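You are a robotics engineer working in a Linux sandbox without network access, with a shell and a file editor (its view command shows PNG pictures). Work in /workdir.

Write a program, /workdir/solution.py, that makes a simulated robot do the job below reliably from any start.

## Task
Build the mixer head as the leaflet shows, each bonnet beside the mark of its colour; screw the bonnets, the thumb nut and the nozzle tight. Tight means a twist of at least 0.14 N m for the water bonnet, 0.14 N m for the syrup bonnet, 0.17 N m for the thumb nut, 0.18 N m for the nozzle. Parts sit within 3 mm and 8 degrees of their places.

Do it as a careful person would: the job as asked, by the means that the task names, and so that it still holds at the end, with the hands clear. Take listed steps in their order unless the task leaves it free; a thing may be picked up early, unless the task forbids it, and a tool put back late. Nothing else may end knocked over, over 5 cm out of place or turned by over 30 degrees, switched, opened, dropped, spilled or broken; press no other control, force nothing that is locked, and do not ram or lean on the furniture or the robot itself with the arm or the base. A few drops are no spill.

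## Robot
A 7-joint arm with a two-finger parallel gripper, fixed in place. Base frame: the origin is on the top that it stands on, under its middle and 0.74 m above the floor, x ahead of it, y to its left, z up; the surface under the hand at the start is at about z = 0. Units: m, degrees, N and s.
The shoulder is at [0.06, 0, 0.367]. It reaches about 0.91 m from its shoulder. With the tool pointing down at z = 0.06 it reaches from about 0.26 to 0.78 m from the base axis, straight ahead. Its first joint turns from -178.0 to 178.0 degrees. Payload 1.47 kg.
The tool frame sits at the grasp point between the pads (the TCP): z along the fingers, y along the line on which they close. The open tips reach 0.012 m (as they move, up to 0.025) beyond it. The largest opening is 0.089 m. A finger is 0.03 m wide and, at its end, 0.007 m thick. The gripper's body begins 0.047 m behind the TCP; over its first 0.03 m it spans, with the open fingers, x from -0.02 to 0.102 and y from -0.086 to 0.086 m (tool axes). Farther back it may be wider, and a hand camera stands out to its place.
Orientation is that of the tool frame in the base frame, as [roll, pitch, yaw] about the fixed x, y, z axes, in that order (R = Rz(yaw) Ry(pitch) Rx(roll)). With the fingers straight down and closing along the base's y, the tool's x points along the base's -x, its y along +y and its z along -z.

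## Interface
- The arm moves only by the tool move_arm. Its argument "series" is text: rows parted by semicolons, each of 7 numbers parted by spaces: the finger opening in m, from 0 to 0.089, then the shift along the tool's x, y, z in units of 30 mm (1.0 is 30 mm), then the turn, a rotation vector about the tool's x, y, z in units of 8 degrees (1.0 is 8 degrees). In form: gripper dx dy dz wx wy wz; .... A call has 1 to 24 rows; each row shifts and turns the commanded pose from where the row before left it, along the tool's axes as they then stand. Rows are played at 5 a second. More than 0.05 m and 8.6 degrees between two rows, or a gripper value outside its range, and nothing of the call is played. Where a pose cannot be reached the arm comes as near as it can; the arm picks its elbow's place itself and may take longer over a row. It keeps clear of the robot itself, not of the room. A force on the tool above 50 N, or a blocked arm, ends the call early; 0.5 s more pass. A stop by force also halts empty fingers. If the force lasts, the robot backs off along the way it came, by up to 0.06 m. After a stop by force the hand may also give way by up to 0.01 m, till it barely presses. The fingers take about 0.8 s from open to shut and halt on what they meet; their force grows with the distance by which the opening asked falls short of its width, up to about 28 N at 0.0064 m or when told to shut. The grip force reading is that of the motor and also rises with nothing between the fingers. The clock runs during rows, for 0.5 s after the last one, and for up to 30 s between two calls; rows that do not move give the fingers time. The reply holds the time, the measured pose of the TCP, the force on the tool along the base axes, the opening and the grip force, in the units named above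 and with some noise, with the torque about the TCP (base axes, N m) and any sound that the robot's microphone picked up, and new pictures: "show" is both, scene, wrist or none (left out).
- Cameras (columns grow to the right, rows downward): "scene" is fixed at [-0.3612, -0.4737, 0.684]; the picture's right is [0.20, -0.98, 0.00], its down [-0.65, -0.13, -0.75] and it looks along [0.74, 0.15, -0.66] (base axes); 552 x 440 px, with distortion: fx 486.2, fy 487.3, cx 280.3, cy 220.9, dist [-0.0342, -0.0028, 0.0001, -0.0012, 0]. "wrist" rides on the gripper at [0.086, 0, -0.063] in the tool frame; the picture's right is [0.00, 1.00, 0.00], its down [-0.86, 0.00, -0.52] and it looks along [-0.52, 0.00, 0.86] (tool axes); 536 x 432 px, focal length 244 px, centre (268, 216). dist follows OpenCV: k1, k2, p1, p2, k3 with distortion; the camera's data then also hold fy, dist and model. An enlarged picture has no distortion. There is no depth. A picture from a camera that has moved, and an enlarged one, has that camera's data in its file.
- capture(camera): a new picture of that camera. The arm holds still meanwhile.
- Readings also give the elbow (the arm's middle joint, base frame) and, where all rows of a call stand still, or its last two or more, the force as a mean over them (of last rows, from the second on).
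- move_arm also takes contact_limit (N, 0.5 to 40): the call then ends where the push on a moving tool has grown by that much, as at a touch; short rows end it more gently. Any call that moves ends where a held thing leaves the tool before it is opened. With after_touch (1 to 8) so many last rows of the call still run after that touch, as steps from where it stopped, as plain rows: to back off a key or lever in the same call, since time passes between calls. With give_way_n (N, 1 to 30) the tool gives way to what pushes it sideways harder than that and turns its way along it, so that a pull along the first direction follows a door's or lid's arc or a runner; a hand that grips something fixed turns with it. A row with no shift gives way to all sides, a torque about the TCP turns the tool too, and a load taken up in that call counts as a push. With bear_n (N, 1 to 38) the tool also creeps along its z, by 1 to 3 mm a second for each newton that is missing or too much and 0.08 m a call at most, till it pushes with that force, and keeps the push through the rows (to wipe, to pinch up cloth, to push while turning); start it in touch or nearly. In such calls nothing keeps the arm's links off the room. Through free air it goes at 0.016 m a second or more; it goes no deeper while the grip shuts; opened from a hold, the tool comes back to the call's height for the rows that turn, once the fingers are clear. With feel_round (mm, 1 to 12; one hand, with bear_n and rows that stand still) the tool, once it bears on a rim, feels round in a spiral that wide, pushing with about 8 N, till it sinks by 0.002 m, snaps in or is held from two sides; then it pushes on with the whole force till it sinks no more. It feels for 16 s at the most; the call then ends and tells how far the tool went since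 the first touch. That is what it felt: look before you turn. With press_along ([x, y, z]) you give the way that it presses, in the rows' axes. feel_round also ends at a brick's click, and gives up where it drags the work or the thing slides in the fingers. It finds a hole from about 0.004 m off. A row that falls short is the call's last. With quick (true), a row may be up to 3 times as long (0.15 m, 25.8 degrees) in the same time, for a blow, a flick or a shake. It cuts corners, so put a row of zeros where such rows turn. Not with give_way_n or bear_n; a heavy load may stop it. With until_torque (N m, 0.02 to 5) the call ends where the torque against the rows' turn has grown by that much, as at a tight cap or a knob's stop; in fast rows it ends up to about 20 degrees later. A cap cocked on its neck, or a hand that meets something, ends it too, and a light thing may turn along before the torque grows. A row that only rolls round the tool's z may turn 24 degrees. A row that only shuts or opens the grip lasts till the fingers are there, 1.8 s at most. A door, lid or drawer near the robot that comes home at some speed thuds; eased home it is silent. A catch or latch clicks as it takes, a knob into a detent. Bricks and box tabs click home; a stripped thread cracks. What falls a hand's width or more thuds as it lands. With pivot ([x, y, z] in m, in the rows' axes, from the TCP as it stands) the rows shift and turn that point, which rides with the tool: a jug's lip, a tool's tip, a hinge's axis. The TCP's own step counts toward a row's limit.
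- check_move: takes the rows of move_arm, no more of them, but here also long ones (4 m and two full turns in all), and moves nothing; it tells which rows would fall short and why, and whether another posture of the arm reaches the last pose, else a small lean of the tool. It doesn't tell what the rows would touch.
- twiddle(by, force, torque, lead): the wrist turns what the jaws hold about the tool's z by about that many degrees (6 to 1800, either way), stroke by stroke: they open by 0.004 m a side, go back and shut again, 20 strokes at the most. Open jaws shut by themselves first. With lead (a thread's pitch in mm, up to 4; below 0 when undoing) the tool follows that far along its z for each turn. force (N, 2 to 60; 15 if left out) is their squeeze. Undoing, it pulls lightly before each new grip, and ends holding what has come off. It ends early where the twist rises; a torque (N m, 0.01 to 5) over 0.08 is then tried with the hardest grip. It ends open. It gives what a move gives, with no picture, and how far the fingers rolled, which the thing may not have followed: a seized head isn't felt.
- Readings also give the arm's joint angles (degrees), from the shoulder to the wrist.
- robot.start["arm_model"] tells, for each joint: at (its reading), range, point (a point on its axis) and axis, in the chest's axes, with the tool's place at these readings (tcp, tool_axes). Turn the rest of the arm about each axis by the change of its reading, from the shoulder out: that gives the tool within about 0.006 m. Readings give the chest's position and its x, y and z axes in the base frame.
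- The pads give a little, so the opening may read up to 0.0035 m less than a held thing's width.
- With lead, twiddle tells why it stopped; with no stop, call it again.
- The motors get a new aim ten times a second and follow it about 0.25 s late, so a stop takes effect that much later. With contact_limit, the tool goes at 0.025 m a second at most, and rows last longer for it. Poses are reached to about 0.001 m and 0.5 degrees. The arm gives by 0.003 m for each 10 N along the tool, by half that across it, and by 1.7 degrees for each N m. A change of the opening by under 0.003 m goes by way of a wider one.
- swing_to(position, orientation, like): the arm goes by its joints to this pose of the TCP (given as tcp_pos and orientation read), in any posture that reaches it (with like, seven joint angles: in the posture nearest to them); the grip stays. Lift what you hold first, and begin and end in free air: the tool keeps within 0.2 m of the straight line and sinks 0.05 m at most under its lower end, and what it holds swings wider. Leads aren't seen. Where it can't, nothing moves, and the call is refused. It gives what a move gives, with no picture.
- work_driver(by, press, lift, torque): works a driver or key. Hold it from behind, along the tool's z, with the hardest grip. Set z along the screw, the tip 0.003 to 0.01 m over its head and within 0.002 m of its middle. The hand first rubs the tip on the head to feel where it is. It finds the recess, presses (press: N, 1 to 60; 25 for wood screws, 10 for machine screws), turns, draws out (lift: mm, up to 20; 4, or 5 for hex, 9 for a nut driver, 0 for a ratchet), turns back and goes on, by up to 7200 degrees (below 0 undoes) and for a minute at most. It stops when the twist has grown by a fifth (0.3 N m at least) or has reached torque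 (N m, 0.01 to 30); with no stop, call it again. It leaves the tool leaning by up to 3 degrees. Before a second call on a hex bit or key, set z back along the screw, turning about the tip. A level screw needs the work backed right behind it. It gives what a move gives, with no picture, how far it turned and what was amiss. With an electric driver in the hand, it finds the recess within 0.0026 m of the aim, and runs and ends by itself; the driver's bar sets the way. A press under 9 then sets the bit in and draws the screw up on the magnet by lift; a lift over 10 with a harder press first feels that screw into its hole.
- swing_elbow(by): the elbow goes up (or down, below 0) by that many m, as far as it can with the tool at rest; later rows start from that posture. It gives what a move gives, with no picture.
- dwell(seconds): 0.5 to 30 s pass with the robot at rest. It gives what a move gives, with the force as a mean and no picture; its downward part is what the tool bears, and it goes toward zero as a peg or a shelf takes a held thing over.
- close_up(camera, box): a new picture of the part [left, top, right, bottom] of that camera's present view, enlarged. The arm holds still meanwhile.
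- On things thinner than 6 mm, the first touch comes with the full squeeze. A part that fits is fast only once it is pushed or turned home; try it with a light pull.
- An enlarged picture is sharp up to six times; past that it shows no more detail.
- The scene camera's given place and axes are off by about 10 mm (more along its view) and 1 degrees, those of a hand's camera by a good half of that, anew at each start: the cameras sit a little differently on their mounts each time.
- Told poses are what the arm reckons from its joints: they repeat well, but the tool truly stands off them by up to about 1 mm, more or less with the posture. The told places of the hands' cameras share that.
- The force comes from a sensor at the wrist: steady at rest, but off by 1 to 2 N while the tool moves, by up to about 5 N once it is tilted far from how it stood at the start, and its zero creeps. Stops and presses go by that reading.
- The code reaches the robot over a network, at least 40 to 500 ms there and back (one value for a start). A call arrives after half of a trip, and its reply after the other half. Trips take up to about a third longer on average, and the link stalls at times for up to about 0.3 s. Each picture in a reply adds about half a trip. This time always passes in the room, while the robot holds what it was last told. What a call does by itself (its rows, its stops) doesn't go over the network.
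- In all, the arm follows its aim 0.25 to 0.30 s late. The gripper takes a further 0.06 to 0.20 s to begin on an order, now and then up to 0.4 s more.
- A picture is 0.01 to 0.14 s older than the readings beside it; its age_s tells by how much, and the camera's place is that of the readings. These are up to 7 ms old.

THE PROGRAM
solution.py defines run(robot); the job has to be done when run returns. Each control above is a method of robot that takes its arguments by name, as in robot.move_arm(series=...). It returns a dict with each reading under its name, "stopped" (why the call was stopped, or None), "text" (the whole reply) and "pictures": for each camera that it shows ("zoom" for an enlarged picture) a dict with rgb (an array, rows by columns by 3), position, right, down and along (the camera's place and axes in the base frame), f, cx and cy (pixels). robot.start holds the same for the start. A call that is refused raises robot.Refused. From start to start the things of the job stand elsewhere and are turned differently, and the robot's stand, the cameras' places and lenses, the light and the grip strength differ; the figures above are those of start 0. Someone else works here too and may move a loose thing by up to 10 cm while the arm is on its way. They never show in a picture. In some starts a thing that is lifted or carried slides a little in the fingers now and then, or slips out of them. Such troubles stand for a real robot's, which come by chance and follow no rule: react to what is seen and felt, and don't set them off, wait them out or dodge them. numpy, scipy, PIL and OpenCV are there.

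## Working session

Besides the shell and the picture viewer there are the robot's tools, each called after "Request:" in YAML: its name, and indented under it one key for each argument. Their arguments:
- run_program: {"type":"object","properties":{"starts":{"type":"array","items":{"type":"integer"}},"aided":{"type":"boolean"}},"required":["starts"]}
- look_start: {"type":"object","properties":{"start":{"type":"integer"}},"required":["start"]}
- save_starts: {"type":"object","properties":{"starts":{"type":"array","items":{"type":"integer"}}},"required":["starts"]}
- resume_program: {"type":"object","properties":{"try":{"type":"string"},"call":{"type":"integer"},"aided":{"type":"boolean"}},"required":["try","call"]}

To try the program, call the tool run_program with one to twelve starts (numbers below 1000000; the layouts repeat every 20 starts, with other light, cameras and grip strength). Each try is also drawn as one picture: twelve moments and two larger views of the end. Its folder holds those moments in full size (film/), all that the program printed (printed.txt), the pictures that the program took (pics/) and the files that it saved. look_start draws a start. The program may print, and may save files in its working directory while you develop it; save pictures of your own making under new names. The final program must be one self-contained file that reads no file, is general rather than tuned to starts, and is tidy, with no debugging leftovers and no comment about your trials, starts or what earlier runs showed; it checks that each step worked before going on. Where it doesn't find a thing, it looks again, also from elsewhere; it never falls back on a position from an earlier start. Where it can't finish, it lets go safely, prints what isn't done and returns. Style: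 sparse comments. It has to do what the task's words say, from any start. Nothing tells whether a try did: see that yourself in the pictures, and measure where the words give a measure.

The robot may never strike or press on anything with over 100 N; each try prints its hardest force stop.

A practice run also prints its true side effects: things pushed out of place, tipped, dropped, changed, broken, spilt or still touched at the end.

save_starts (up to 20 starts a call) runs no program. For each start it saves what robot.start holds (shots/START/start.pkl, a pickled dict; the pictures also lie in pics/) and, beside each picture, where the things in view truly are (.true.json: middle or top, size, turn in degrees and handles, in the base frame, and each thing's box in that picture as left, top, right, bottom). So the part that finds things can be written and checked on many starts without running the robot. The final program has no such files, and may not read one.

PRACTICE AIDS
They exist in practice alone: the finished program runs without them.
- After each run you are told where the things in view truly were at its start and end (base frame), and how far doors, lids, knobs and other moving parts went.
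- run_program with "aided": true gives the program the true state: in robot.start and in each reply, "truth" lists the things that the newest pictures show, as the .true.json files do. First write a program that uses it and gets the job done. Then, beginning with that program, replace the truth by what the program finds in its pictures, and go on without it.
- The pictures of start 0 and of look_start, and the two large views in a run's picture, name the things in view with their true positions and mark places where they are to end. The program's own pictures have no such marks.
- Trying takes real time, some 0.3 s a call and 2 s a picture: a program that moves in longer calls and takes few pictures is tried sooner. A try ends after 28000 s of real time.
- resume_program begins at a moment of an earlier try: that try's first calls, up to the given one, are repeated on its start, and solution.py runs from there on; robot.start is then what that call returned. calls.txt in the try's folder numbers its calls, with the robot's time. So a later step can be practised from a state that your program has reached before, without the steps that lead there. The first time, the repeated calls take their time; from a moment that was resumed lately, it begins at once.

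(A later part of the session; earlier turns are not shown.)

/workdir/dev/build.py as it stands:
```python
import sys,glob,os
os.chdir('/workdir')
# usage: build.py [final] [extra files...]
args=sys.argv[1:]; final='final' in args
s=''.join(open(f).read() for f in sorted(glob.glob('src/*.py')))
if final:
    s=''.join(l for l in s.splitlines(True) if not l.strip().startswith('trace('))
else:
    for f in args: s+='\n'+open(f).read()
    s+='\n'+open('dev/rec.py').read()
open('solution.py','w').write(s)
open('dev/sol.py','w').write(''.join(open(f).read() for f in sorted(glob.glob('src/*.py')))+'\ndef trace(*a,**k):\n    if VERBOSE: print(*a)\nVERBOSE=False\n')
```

Request:
run_program:
  starts: [3000,3005,2005,3009,3008,3012,3013,3003,3015]
  aided: true

```text
start 3000: the program ran to its end; ended at 1399 s after 656 calls; force stops 0; side effects: none; picture: runs/031_start3000/film.png
truly, at the start (base frame, m): ceramic sleeve middle [0.3, -0.399, 0.017], turned -120.0 degrees; flow piston middle [-0.015, -0.267, 0.022], turned 167.0 degrees; spring middle [0.269, -0.343, 0.01], turned 169.0 degrees; solenoid coil middle [0.694, -0.17, 0.027], turned 19.0 degrees; ceramic sleeve middle [0.177, -0.418, 0.017], turned 133.0 degrees; flow piston middle [-0.032, -0.227, 0.022], turned -83.0 degrees; spring middle [0.358, -0.061, 0.01], turned 5.0 degrees; solenoid coil middle [0.578, -0.415, 0.015], turned -34.0 degrees; coil yoke middle [0.683, -0.234, 0.022], turned 19.0 degrees; nozzle seal middle [0.574, -0.263, 0.023], turned 19.0 degrees; diffuser middle [0.743, -0.409, 0.021], turned 28.0 degrees; water bonnet middle [0.148, -0.338, 0.041], turned -102.0 degrees; syrup bonnet middle [0.275, -0.213, 0.017], turned -146.0 degrees; thumb nut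 middle [0.63, -0.418, 0.008], turned -43.0 degrees; nozzle middle [0.334, -0.156, 0.035], turned -62.0 degrees; mixer head leaflet middle [0.385, 0.101, 0.133], turned 3.0 degrees
truly, at the end (base frame, m): solenoid coil middle [0.425, -0.215, 0.055], turned 4.0 degrees; solenoid coil middle [0.376, -0.215, 0.055], turned -21.0 degrees; coil yoke middle [0.401, -0.215, 0.072], turned -180.0 degrees; nozzle seal middle [0.4, -0.279, 0.043], turned 11.0 degrees; diffuser middle [0.401, -0.279, 0.061], turned 26.0 degrees; water bonnet middle [0.334, -0.275, 0.069], turned -68.0 degrees; syrup bonnet middle [0.466, -0.275, 0.069], turned -8.0 degrees; thumb nut middle [0.4, -0.215, 0.082], turned -76.0 degrees; nozzle middle [0.4, -0.279, 0.08], turned -136.0 degrees; nozzle parts board middle [0.623, -0.189, 0.01], turned 19.0 degrees; regulator parts board middle [0.13, -0.275, 0.006], turned 0.0 degrees; mixer head leaflet middle [0.385, 0.101, 0.133], turned 3.0 degrees
At the nozzle: the arm was stopped: the held thing left the tool; the commanded pose is now the measured one
The mixer head is built and tight.
real 1954 cpu 79 pics 153

start 3005: the program ran to its end; ended at 1480 s after 747 calls; force stops 0; side effects: none; picture: runs/031_start3005/film.png
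truly, at the start (base frame, m): ceramic sleeve middle [0.409, -0.551, 0.017], turned 111.0 degrees; flow piston middle [0.42, -0.498, 0.022], turned -114.0 degrees; spring middle [0.201, -0.42, 0.01], turned 175.0 degrees; solenoid coil middle [0.464, -0.123, 0.015], turned 161.0 degrees; ceramic sleeve middle [0.215, -0.483, 0.009], turned -89.0 degrees; flow piston middle [0.291, -0.543, 0.007], turned -159.0 degrees; spring middle [0.199, -0.731, 0.01], turned 170.0 degrees; solenoid coil middle [0.292, -0.121, 0.027], turned 64.0 degrees; coil yoke middle [0.357, -0.119, 0.022], turned 64.0 degrees; nozzle seal middle [0.301, -0.217, 0.023], turned 64.0 degrees; diffuser middle [0.462, -0.26, 0.021], turned 134.0 degrees; water bonnet middle [0.187, -0.619, 0.029], turned -175.0 degrees; syrup bonnet middle [0.254, -0.593, 0.041], turned -41.0 degrees; thumb nut middle [0.26, -0.039, 0.02], turned 154.0 degrees; nozzle middle [0.478, -0.393, 0.035], turned 140.0 degrees; mixer head leaflet middle [-0.015, -0.487, 0.133], turned 101.0 degrees
truly, at the end (base frame, m): solenoid coil middle [0.264, -0.376, 0.055], turned 103.0 degrees; solenoid coil middle [0.264, -0.424, 0.055], turned 31.0 degrees; coil yoke middle [0.263, -0.401, 0.072], turned -90.0 degrees; nozzle seal middle [0.328, -0.4, 0.043], turned 40.0 degrees; diffuser middle [0.328, -0.401, 0.061], turned 108.0 degrees; water bonnet middle [0.324, -0.466, 0.069], turned -162.0 degrees; syrup bonnet middle [0.324, -0.334, 0.069], turned -15.0 degrees; thumb nut middle [0.264, -0.4, 0.082], turned 68.0 degrees; nozzle middle [0.328, -0.4, 0.08], turned 165.0 degrees; mixer head leaflet middle [-0.015, -0.487, 0.133], turned 101.0 degrees; nozzle parts board middle [0.281, -0.132, 0.01], turned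 64.0 degrees; regulator parts board middle [0.335, -0.688, 0.006], turned 90.0 degrees
At the piston: the hand met something on its way to the piston
The mixer head is built and tight.
real 2082 cpu 109 pics 175

start 2005: the program ran to its end; ended at 1329 s after 749 calls; force stops 0; side effects: none; picture: runs/031_start2005/film.png
truly, at the start (base frame, m): ceramic sleeve middle [0.41, -0.551, 0.017], turned 111.0 degrees; flow piston middle [0.421, -0.498, 0.022], turned -114.0 degrees; spring middle [0.203, -0.42, 0.01], turned 174.0 degrees; solenoid coil middle [0.465, -0.123, 0.015], turned 161.0 degrees; ceramic sleeve middle [0.216, -0.483, 0.009], turned -89.0 degrees; flow piston middle [0.292, -0.544, 0.007], turned -159.0 degrees; spring middle [0.2, -0.731, 0.01], turned 170.0 degrees; solenoid coil middle [0.294, -0.121, 0.027], turned 64.0 degrees; coil yoke middle [0.358, -0.119, 0.022], turned 64.0 degrees; nozzle seal middle [0.302, -0.218, 0.023], turned 64.0 degrees; diffuser middle [0.463, -0.261, 0.021], turned 134.0 degrees; water bonnet middle [0.188, -0.619, 0.029], turned -175.0 degrees; syrup bonnet middle [0.255, -0.593, 0.041], turned -41.0 degrees; thumb nut middle [0.261, -0.039, 0.02], turned 154.0 degrees; nozzle middle [0.479, -0.393, 0.035], turned 140.0 degrees; mixer head leaflet middle [-0.014, -0.487, 0.133], turned 101.0 degrees
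truly, at the end (base frame, m): solenoid coil middle [0.265, -0.377, 0.055], turned 111.0 degrees; solenoid coil middle [0.265, -0.425, 0.055], turned 27.0 degrees; coil yoke middle [0.265, -0.401, 0.072], turned -90.0 degrees; nozzle seal middle [0.328, -0.4, 0.043], turned 41.0 degrees; diffuser middle [0.328, -0.401, 0.061], turned 108.0 degrees; water bonnet middle [0.325, -0.466, 0.069], turned -147.0 degrees; syrup bonnet middle [0.325, -0.334, 0.069], turned -8.0 degrees; thumb nut middle [0.265, -0.4, 0.082], turned 61.0 degrees; nozzle middle [0.329, -0.4, 0.08], turned 140.0 degrees; nozzle parts board middle [0.282, -0.132, 0.01], turned 64.0 degrees; mixer head leaflet middle [-0.014, -0.487, 0.133], turned 101.0 degrees; regulator parts board middle [0.336, -0.688, 0.006], turned 90.0 degrees
At the piston: the hand met something on its way to the piston
The mixer head is built and tight.
real 1916 cpu 116 pics 179

start 3009: the program ran to its end; ended at 1304 s after 654 calls; force stops 0; side effects: none; picture: runs/031_start3009/film.png
truly, at the start (base frame, m): ceramic sleeve middle [0.037, -0.316, 0.017], turned -43.0 degrees; flow piston middle [0.149, -0.033, 0.022], turned 39.0 degrees; spring middle [0.536, -0.33, 0.01], turned -57.0 degrees; solenoid coil middle [0.834, -0.122, 0.027], turned 11.0 degrees; ceramic sleeve middle [0.46, -0.051, 0.017], turned -93.0 degrees; flow piston middle [0.417, -0.082, 0.022], turned -155.0 degrees; spring middle [0.286, -0.37, 0.01], turned 16.0 degrees; solenoid coil middle [0.504, -0.119, 0.015], turned 86.0 degrees; coil yoke middle [0.815, -0.183, 0.022], turned 11.0 degrees; nozzle seal middle [0.702, -0.197, 0.023], turned 11.0 degrees; diffuser middle [0.591, -0.268, 0.021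], turned -127.0 degrees; water bonnet middle [0.318, -0.323, 0.017], turned 103.0 degrees; syrup bonnet middle [0.311, -0.16, 0.017], turned 25.0 degrees; thumb nut middle [0.822, -0.058, 0.02], turned 101.0 degrees; nozzle middle [0.712, -0.38, 0.035], turned 51.0 degrees; mixer head leaflet middle [0.479, 0.141, 0.133], turned -7.0 degrees
truly, at the end (base frame, m): solenoid coil middle [0.475, -0.165, 0.055], turned 5.0 degrees; solenoid coil middle [0.427, -0.165, 0.055], turned -23.0 degrees; coil yoke middle [0.451, -0.165, 0.072], turned 0.0 degrees; nozzle seal middle [0.45, -0.228, 0.043], turned 22.0 degrees; diffuser middle [0.45, -0.228, 0.061], turned -138.0 degrees; water bonnet middle [0.384, -0.225, 0.069], turned -63.0 degrees; syrup bonnet middle [0.516, -0.225, 0.069], turned 132.0 degrees; thumb nut middle [0.45, -0.165, 0.082], turned 155.0 degrees; nozzle middle [0.45, -0.229, 0.08], turned -90.0 degrees; regulator parts board middle [0.18, -0.225, 0.006], turned 0.0 degrees; mixer head leaflet middle [0.479, 0.141, 0.133], turned -7.0 degrees; nozzle parts board middle [0.759, -0.131, 0.01], turned 11.0 degrees
The mixer head is built and tight.
real 1875 cpu 74 pics 152

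start 3008: the program ran to its end; ended at 1270 s after 659 calls; force stops 0; side effects: none; picture: runs/031_start3008/film.png
truly, at the start (base frame, m): ceramic sleeve middle [0.631, -0.103, 0.017], turned -53.0 degrees; flow piston middle [0.571, -0.212, 0.022], turned -52.0 degrees; spring middle [0.612, -0.062, 0.01], turned 163.0 degrees; solenoid coil middle [0.217, 0.198, 0.027], turned 116.0 degrees; ceramic sleeve middle [0.548, 0.052, 0.017], turned 32.0 degrees; flow piston middle [0.539, -0.051, 0.022], turned 114.0 degrees; spring middle [0.546, -0.236, 0.01], turned -74.0 degrees; solenoid coil middle [0.243, 0.144, 0.027], turned 116.0 degrees; coil yoke middle [0.281, 0.195, 0.022], turned 116.0 degrees; nozzle seal middle [0.324, 0.09, 0.023], turned 116.0 degrees; diffuser middle [0.195, 0.104, 0.025], turned 116.0 degrees; water bonnet middle [0.662, -0.4, 0.041], turned -50.0 degrees; syrup bonnet middle [0.578, -0.404, 0.016], turned -42.0 degrees; thumb nut middle [0.158, 0.17, 0.02], turned -154.0 degrees; nozzle middle [0.308, -0.123, 0.035], turned 119.0 degrees; nozzle parts board middle [0.245, 0.128, 0.01], turned 116.0 degrees
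truly, at the end (base frame, m): solenoid coil middle [0.418, -0.114, 0.055], turned 36.0 degrees; solenoid coil middle [0.452, -0.148, 0.055], turned 69.0 degrees; coil yoke middle [0.435, -0.131, 0.072], turned -45.0 degrees; nozzle seal middle [0.48, -0.086, 0.043], turned 78.0 degrees; diffuser middle [0.481, -0.086, 0.061], turned 60.0 degrees; water bonnet middle [0.524, -0.135, 0.069], turned -24.0 degrees; syrup bonnet middle [0.431, -0.042, 0.069], turned -136.0 degrees; thumb nut middle [0.435, -0.131, 0.082], turned 155.0 degrees; nozzle middle [0.48, -0.085, 0.08], turned 139.0 degrees; mixer head leaflet middle [0.338, -0.393, 0.133], turned 142.0 degrees; regulator parts board middle [0.7, -0.313, 0.006], turned 139.0 degrees; nozzle parts board middle [0.245, 0.128, 0.01], turned 116.0 degrees
The mixer head is built and tight.
real 1865 cpu 81 pics 150

start 3012: the program ran to its end; ended at 1390 s after 720 calls; force stops 0; side effects: none; picture: runs/031_start3012/film.png
truly, at the start (base frame, m): ceramic sleeve middle [0.691, -0.166, 0.017], turned 38.0 degrees; flow piston middle [0.431, -0.302, 0.022], turned 105.0 degrees; spring middle [0.619, -0.123, 0.01], turned 158.0 degrees; solenoid coil middle [0.245, 0.078, 0.027], turned 150.0 degrees; ceramic sleeve middle [0.65, -0.153, 0.017], turned -72.0 degrees; flow piston middle [0.706, -0.223, 0.022], turned -100.0 degrees; spring middle [0.799, -0.252, 0.01], turned -166.0 degrees; solenoid coil middle [0.514, -0.012, 0.015], turned -55.0 degrees; coil yoke middle [0.299, 0.113, 0.022], turned 150.0 degrees; nozzle seal middle [0.394, 0.051, 0.023], turned 150.0 degrees; diffuser middle [0.28, -0.011, 0.025], turned 150.0 degrees; water bonnet middle [0.573, -0.436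, 0.029], turned -129.0 degrees; syrup bonnet middle [0.532, -0.407, 0.016], turned 137.0 degrees; thumb nut middle [0.212, 0.022, 0.02], turned -120.0 degrees; nozzle middle [0.378, -0.238, 0.035], turned 20.0 degrees; mixer head leaflet middle [0.242, -0.382, 0.133], turned 142.0 degrees
truly, at the end (base frame, m): solenoid coil middle [0.418, -0.185, 0.055], turned 66.0 degrees; solenoid coil middle [0.451, -0.219, 0.055], turned -84.0 degrees; coil yoke middle [0.434, -0.202, 0.072], turned 135.0 degrees; nozzle seal middle [0.48, -0.157, 0.042], turned 105.0 degrees; diffuser middle [0.48, -0.157, 0.061], turned 135.0 degrees; water bonnet middle [0.524, -0.206, 0.069], turned -114.0 degrees; syrup bonnet middle [0.431, -0.112, 0.069], turned 108.0 degrees; thumb nut middle [0.435, -0.202, 0.082], turned -179.0 degrees; nozzle middle [0.48, -0.156, 0.08], turned -42.0 degrees; mixer head leaflet middle [0.242, -0.382, 0.133], turned 142.0 degrees; nozzle parts board middle [0.307, 0.037, 0.01], turned 150.0 degrees; regulator parts board middle [0.668, -0.35, 0.006], turned 135.0 degrees
The mixer head is built and tight.
real 1965 cpu 82 pics 171

start 3013: the program ran to its end; ended at 1189 s after 668 calls; force stops 0; side effects: none; picture: runs/031_start3013/film.png
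truly, at the start (base frame, m): ceramic sleeve middle [0.813, -0.205, 0.017], turned -144.0 degrees; flow piston middle [0.775, -0.393, 0.022], turned -29.0 degrees; spring middle [0.41, -0.207, 0.01], turned -108.0 degrees; solenoid coil middle [0.404, 0.18, 0.015], turned 47.0 degrees; ceramic sleeve middle [0.492, -0.368, 0.017], turned 145.0 degrees; flow piston middle [0.604, -0.133, 0.022], turned -175.0 degrees; spring middle [0.674, -0.085, 0.01], turned 148.0 degrees; solenoid coil middle [0.328, 0.263, 0.015], turned -145.0 degrees; coil yoke middle [0.303, 0.172, 0.022], turned 135.0 degrees; nozzle seal middle [0.378, 0.087, 0.023], turned 135.0 degrees; diffuser middle [0.253, 0.057, 0.025], turned 135.0 degrees; water bonnet middle [0.612, -0.295, 0.041], turned -162.0 degrees; syrup bonnet middle [0.481, -0.288, 0.029], turned 46.0 degrees; thumb nut middle [0.196, 0.106, 0.02], turned -135.0 degrees; nozzle middle [0.526, 0.045, 0.035], turned 18.0 degrees; mixer head leaflet middle [0.246, -0.381, 0.133], turned 140.0 degrees
truly, at the end (base frame, m): solenoid coil middle [0.452, -0.147, 0.055], turned 12.0 degrees; solenoid coil middle [0.419, -0.114, 0.055], turned 138.0 degrees; coil yoke middle [0.435, -0.131, 0.072], turned 135.0 degrees; nozzle seal middle [0.48, -0.085, 0.043], turned 105.0 degrees; diffuser middle [0.481, -0.086, 0.061], turned 107.0 degrees; water bonnet middle [0.524, -0.135, 0.069], turned -152.0 degrees; syrup bonnet middle [0.431, -0.042, 0.069], turned 86.0 degrees; thumb nut middle [0.435, -0.131, 0.082], turned 137.0 degrees; nozzle middle [0.48, -0.085, 0.08], turned -30.0 degrees; nozzle parts board middle [0.291, 0.096, 0.01], turned 135.0 degrees; regulator parts board middle [0.682, -0.283, 0.006], turned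 132.0 degrees; mixer head leaflet middle [0.246, -0.381, 0.133], turned 140.0 degrees
At the spring: the fingers did not close on the spring as they should
The mixer head is built and tight.
real 1762 cpu 73 pics 157

start 3003: the program ran to its end; ended at 1103 s after 634 calls; force stops 0; side effects: none; picture: runs/031_start3003/film.png
truly, at the start (base frame, m): ceramic sleeve middle [0.422, -0.31, 0.017], turned 59.0 degrees; flow piston middle [0.323, -0.446, 0.022], turned 50.0 degrees; spring middle [0.085, -0.573, 0.01], turned -125.0 degrees; solenoid coil middle [0.424, -0.204, 0.015], turned -145.0 degrees; ceramic sleeve middle [0.213, -0.42, 0.017], turned -32.0 degrees; flow piston middle [0.369, -0.226, 0.022], turned 101.0 degrees; spring middle [0.085, -0.325, 0.01], turned -151.0 degrees; solenoid coil middle [0.12, -0.181, 0.015], turned -116.0 degrees; coil yoke middle [0.321, 0.054, 0.022], turned 90.0 degrees; nozzle seal middle [0.314, -0.059, 0.023], turned 90.0 degrees; diffuser middle [0.204, 0.008, 0.025], turned 90.0 degrees; water bonnet middle [0.195, -0.729, 0.029], turned 22.0 degrees; syrup bonnet middle [0.131, -0.57, 0.029], turned -97.0 degrees; thumb nut middle [0.414, 0.029, 0.008], turned -113.0 degrees; nozzle middle [0.344, -0.318, 0.038], turned -103.0 degrees; nozzle parts board middle [0.259, 0.008, 0.01], turned 90.0 degrees
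truly, at the end (base frame, m): solenoid coil middle [0.215, -0.276, 0.055], turned 170.0 degrees; solenoid coil middle [0.215, -0.325, 0.055], turned -114.0 degrees; coil yoke middle [0.215, -0.3, 0.072], turned -90.0 degrees; nozzle seal middle [0.279, -0.301, 0.043], turned 45.0 degrees; diffuser middle [0.279, -0.301, 0.061], turned 26.0 degrees; water bonnet middle [0.275, -0.366, 0.069], turned -73.0 degrees; syrup bonnet middle [0.275, -0.234, 0.069], turned -50.0 degrees; thumb nut middle [0.215, -0.3, 0.082], turned 147.0 degrees; nozzle middle [0.279, -0.3, 0.08], turned -169.0 degrees; mixer head leaflet middle [-0.081, -0.363, 0.133], turned 90.0 degrees; regulator parts board middle [0.279, -0.61, 0.006], turned 91.0 degrees; nozzle parts board middle [0.259, 0.008, 0.01], turned 90.0 degrees
The mixer head is built and tight.
real 1625 cpu 76 pics 152

start 3015: the program ran to its end; ended at 1234 s after 697 calls; force stops 0; side effects: none; picture: runs/031_start3015/film.png
truly, at the start (base frame, m): ceramic sleeve middle [0.338, 0.271, 0.009], turned 132.0 degrees; flow piston middle [0.563, 0.161, 0.022], turned 59.0 degrees; spring middle [0.517, 0.146, 0.01], turned -38.0 degrees; solenoid coil middle [0.735, 0.361, 0.015], turned -8.0 degrees; ceramic sleeve middle [0.142, 0.271, 0.017], turned -143.0 degrees; flow piston middle [0.276, 0.41, 0.022], turned 72.0 degrees; spring middle [0.258, -0.03, 0.01], turned 68.0 degrees; solenoid coil middle [0.612, 0.237, 0.015], turned 171.0 degrees; coil yoke middle [0.74, 0.479, 0.022], turned 45.0 degrees; nozzle seal middle [0.655, 0.403, 0.023], turned 45.0 degrees; diffuser middle [0.453, 0.484, 0.021], turned 33.0 degrees; water bonnet middle [0.32, 0.014, 0.041], turned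 151.0 degrees; syrup bonnet middle [0.445, 0.08, 0.041], turned 5.0 degrees; thumb nut middle [0.584, 0.308, 0.008], turned -22.0 degrees; nozzle middle [0.376, 0.424, 0.035], turned 176.0 degrees; mixer head leaflet middle [0.298, 0.62, 0.133], turned 42.0 degrees
truly, at the end (base frame, m): solenoid coil middle [0.452, 0.36, 0.055], turned 7.0 degrees; solenoid coil middle [0.418, 0.327, 0.055], turned -170.0 degrees; coil yoke middle [0.435, 0.343, 0.072], turned 45.0 degrees; nozzle seal middle [0.48, 0.298, 0.043], turned 76.0 degrees; diffuser middle [0.48, 0.298, 0.061], turned 19.0 degrees; water bonnet middle [0.431, 0.254, 0.069], turned 177.0 degrees; syrup bonnet middle [0.524, 0.347, 0.069], turned 27.0 degrees; thumb nut middle [0.435, 0.343, 0.082], turned 30.0 degrees; nozzle middle [0.48, 0.298, 0.08], turned 100.0 degrees; nozzle parts board middle [0.664, 0.49, 0.01], turned 45.0 degrees; regulator parts board middle [0.327, 0.098, 0.006], turned 42.0 degrees; mixer head leaflet middle [0.298, 0.62, 0.133], turned 42.0 degrees
The mixer head is built and tight.
real 1849 cpu 89 pics 167
```

```bash
cd /workdir; for s in 3000 3005 2005 3009 3008 3012 3013 3003 3015; do echo "## $s"; sed -n '/===== nozzle/,$p' runs/031_start$s/trace.txt | grep -E "inject|seated|peck|sunk|SLID|inspect|TROUBLE|plan" | tr -s ' ' | cut -d']' -f2- | cut -c1-100; done; cd dev; python3 tr.py 031 3005 20;  python3 tr.py 031 2005 20
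```

```text
## 3000
 inspect nozzle 0.57 [ 0.07 -0.11 0.09] tilt 0.16 z 0.09
 plan nozzle 0.21 0.00 None 0
 hold nozzle 0.01 0.34 SLID [ 6.13 -0.2 -1.55] 18.31 open 45.20
 TROUBLE nozzle the arm was stopped: the held thing left the tool; the commanded pose is now the mea
 inspect nozzle 0.57 [ 0.2 -0.49 -0.03] tilt 0.02 z -0.03
 inspect nozzle 0.62 [0.11 0.27 0.09] tilt 0.23 z 0.06
 plan nozzle 0.30 0.00 None 0
 sunk 49.39 of 49.00 [0. 0.] [-0.25 -0.31] [-0.5 0.7 0.8]
 seated nozzle 0.57 0.55 [ 0.5 -0.5 50. ] 0.00
 seated nozzle 0.57 0.58 [ 0.5 0. 46. ] 0.00
## 3005
 inspect nozzle 0.58 [-1.05 -0.31 -0.25] tilt 0.40 z -0.25
 plan nozzle 0.01 0.00 None 0
 doubt injected 51.38 [2.25 3.06 0. ]
 seated nozzle 0.51 0.51 [-0.55 -2.41 52.4 ] 6.67
 seated nozzle 0.53 0.53 [ 3.77 -0.96 51.27] 4.54
 inspect nozzle 0.53 [ 0.35 -0.91 -0.03] tilt 5.96 z 51.07
 inspect nozzle 0.51 [-0.13 0.3 -0.34] tilt 6.07 z 50.74
 plan nozzle 0.06 0.00 None 0
 sunk 50.89 of 49.00 [0. 0.] [ 0.51 -0.76] [-0.1 -0.3 -0.1]
 seated nozzle 0.55 0.55 [-0.25 0. 49. ] 0.00
 seated nozzle 0.48 0.47 [-0.5 0.25 45. ] 0.00
## 2005
 inspect nozzle 0.61 [-0.76 0.86 -0.12] tilt 0.29 z -0.12
 plan nozzle 0.01 0.00 None 0
 doubt injected 51.61 [2.22 3.09 0. ]
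 seated nozzle 0.46 0.46 [-5.8 -3.01 55.3 ] 11.00
 seated nozzle 0.54 0.54 [ 2.46 -0.45 50.93] 7.10
 inspect nozzle 0.54 [-0.53 -0.08 -0.17] tilt 7.44 z 50.66
 inspect nozzle 0.53 [-0.03 -0.07 -0.19] tilt 7.47 z 50.47
 plan nozzle 0.06 0.00 None 0
 sunk 49.23 of 49.00 [0. 0.] [-0.24 0.52] [ 0.6 0.1 -0.7]
 seated nozzle 0.57 0.57 [ 0. -0.25 49. ] 0.00
 seated nozzle 0.49 0.48 [-0.5 -0.5 46. ] 0.00
## 3009
 inspect nozzle 0.59 [-0.62 0.4 0.36] tilt 0.22 z 0.36
 plan nozzle 0.62 15.00 None 0
 doubt injected 51.45 [ 0.52 -3.76 0. ]
 seated nozzle 0.56 0.55 [-0.5 -0.25 50. ] 0.00
 seated nozzle 0.59 0.59 [ 0.25 0. 46. ] 0.00
## 3008
 inspect nozzle 0.58 [-0.2 0.72 0.05] tilt 0.29 z 0.05
 plan nozzle 0.45 15.00 None 0
 doubt injected 51.18 [3.79 0.22 0. ]
 seated nozzle 0.33 0.40 [-0.71 -0. 43. ] 0.00
 seated nozzle 0.54 0.54 [ 0.18 -0.18 45. ] 0.00
## 3012
 inspect nozzle 0.56 [-0.57 -0.17 -0.15] tilt 0.12 z -0.16
 plan nozzle 0.02 0.00 None 0
 doubt injected 51.82 [-2.57 -2.8 0. ]
 seated nozzle 0.59 0.59 [-0.38 2.44 49.46] 7.49
 seated nozzle 0.43 0.43 [-2.05 3.35 45.79] 4.93
 inspect nozzle 0.59 [-0.62 -0.38 4.27] tilt 6.78 z 50.59
 inspect nozzle 0.55 [-0.23 -0.27 -0.32] tilt 6.44 z 50.25
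 plan nozzle 0.08 0.00 None 0
 sunk 51.94 of 49.00 [0. 0.] [0.54 0.21] [-0.6 0.7 0.3]
 peck 48.74 of 49.00 [-0.57 -0.37] [-0.36 0.01] [-1.5 1.6 2.2]
 seated nozzle 0.59 0.58 [-0.35 -0.35 49. ] 0.00
 seated nozzle 0.54 0.53 [-0.18 -0.18 45. ] 0.00
## 3013
 inspect nozzle 0.57 [ 0.72 -0.46 1.22] tilt 0.28 z 1.22
 plan nozzle 0.01 0.00 None 0
 hold nozzle 0.25 0.35 SLID [ 0.83 0.43 -0.79] 0.64 open 51.10
 doubt injected 50.29 [3.78 0.41 0. ]
 seated nozzle 0.47 0.47 [-0.53 -0.18 50. ] 0.00
 seated nozzle 0.37 0.32 [-0. -0.35 46. ] 0.00
## 3003
 inspect nozzle 0.57 [-0.32 -0.05 0.02] tilt 6.90 z 3.13
 plan nozzle 0.04 0.00 None 0
 doubt injected 51.72 [2.92 2.43 0. ]
 seated nozzle 0.54 0.54 [-2.99 -3.87 52.36] 6.15
 seated nozzle 0.52 0.52 [ 0.01 -2.36 50.84] 5.86
 seated nozzle 0.44 0.44 [-0.25 -0. 45. ] 0.00
## 3015
 inspect nozzle 0.52 [ 0.13 -0.58 -0.05] tilt 0.18 z 0.28
 plan nozzle 0.01 0.00 None 0
 doubt injected 51.41 [2.11 3.16 0. ]
 seated nozzle 0.41 0.41 [ 0.09 5.3 46.41] 12.36
 seated nozzle 0.54 0.54 [ 3.57 0.59 50.47] 12.77
 inspect nozzle 0.57 [-0.14 -0.65 -0.22] tilt 12.78 z 50.75
 inspect nozzle 0.58 [-0.06 0.18 -0.13] tilt 12.54 z 50.59
 plan nozzle 0.02 0.00 None 0
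 hold nozzle 0.37 0.44 SLID [0.68 0.57 0.31] 1.20 open 51.60
 sunk 49.50 of 49.00 [0. 0.] [-0.69 -0.68] [-0.1 -0.4 0.1]
 seated nozzle 0.54 0.52 [ 0.53 -0.18 50. ] 0.00
 seated nozzle 0.54 0.54 [ 0.35 -0. 46. ] 0.00
## 031_start3005 felt 1
70/p29 plan sleeve 8.28 75.00 None 0
105/p37 plan piston 11.04 60.00 park 0 0
113/p38 TROUBLE piston the hand met something on its way to the piston Trouble('the
147/p49 plan piston 13.97 75.00 park 90 0
171/p52 parked piston 1.63
179/p55 plan piston 13.29 90.00 park 90 2
200/p58 parked piston 1.19
679/p159 doubt injected 51.38 [2.25 3.06 0. ]
682/p160 seated nozzle 0.51 0.51 [-0.55 -2.41 52.4 ] 6.67
687/p162 seated nozzle 0.53 0.53 [ 3.77 -0.96 51.27] 4.54
## 031_start2005 felt 0
32/p16 inspect sleeve 0.44 [ -2.33 -9.28 -13.85] tilt 90.82 z 15.40
78/p33 plan sleeve 8.14 75.00 None 0
113/p41 plan piston 10.73 60.00 park 0 0
121/p42 TROUBLE piston the hand met something on its way to the piston Trouble('the
155/p53 plan piston 13.99 75.00 park 90 0
179/p56 parked piston 1.67
187/p59 plan piston 13.11 90.00 park 90 2
208/p62 parked piston 2.50
309/p86 seated spring 0.34 0.38 [ 0.25 0. 69.3 ] 0.00
687/p163 doubt injected 51.61 [2.22 3.09 0. ]
690/p164 seated nozzle 0.46 0.46 [-5.8 -3.01 55.3 ] 11.00
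695/p166 seated nozzle 0.54 0.54 [ 2.46 -0.45 50.93] 7.10
```

```bash
cd /workdir; python3 dev/build.py final && python3 -m py_compile solution.py && python3 dev/lint.py; cp solution.py tmp/final_032.py; grep -c -E "trace|inject|_faulty|pickle|truth" solution.py; diff tmp/final_029.py solution.py
```

```text
unused arg eye curves 630
unused arg pose outline 671
unused arg eye outline 671
unused arg pose outline 685
unused arg eye outline 685
False False False 146
0
1016a1017,1025
> def cocked(kind, cues, pose):
>     """The best merit and pose of a part that leans on the rim of its seat."""
>     feet = pose[:3, 3] + grid(span(-6, 6, 2), span(-6, 6, 2), span(0, 10, 2)) * MM
>     turns = [about("z", way) @ about("y", lean) @ about("z", -way) @ pose[:3, :3]
>              for way, lean in grid(span(0, 345, 15), (8, 13, 18, 23))]
>     _, pose = best_pose(kind, cues, [(R, feet + R @ kind.shape.middle) for R in turns])
>     return climb(kind, cues, pose, np.eye(3), (2, 2, 2), (3, 3, 0))
> 
> 
1556a1566
> DEAD_END = 6
1718a1729,1735
>     def leads_on(self, thing, pose, seat):
>         """Whether the part could go straight into its seat from that pose."""
>         now, thing.pose, thing.hold = (thing.pose, thing.hold), pose, thing.kind.holds[0]
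>         stop, _ = self.transfer(thing, *self.seating(seat))
>         thing.pose, thing.hold = now
>         return stop is not None
> 
1723c1740
<         best = direct, None
---
>         best, onward = (direct, None), {}
1726c1743
<             for spot in spots if least > extra + 2 else ():
---
>             for i, spot in enumerate(spots if least > extra + 2 else ()):
1728a1746,1751
>                 if seat and not upright and cost + extra < least:
>                     if i not in onward:
>                         onward[i] = [self.leads_on(thing, pose, seat) for pose in self.resting(thing, spot, False)]
>                     useful = list(itertools.compress(targets, onward[i]))
>                     better, price = self.transfer(thing, useful) if useful else (None, np.inf)
>                     stop, cost, targets = (better, price, useful) if price < cost + DEAD_END else (stop, cost + DEAD_END, targets)
1929c1952
<             guided = foot < min(seat.entry - 4, depth + 9)
---
>             guided = not seat.thread and foot < min(seat.entry - 4, depth + 9)
1966a1990,1991
>         if score < 0.8 * needed(kind):
>             askew, leaning = max((askew, leaning), cocked(kind, cues, seat.pose(seat.rest)), key=lambda entry: entry[0])
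1968,1969c1993,1994
<             pose = leaning
<         if max(score, askew) < 0.6 * needed(kind):
---
>             score, pose = askew, leaning
>         if score < 0.6 * needed(kind):
1996a2022
>                 seat.thing.fitted = False
2051a2078,2079
>             if thing.moves > 1:
>                 self.crowded.append(place)
```

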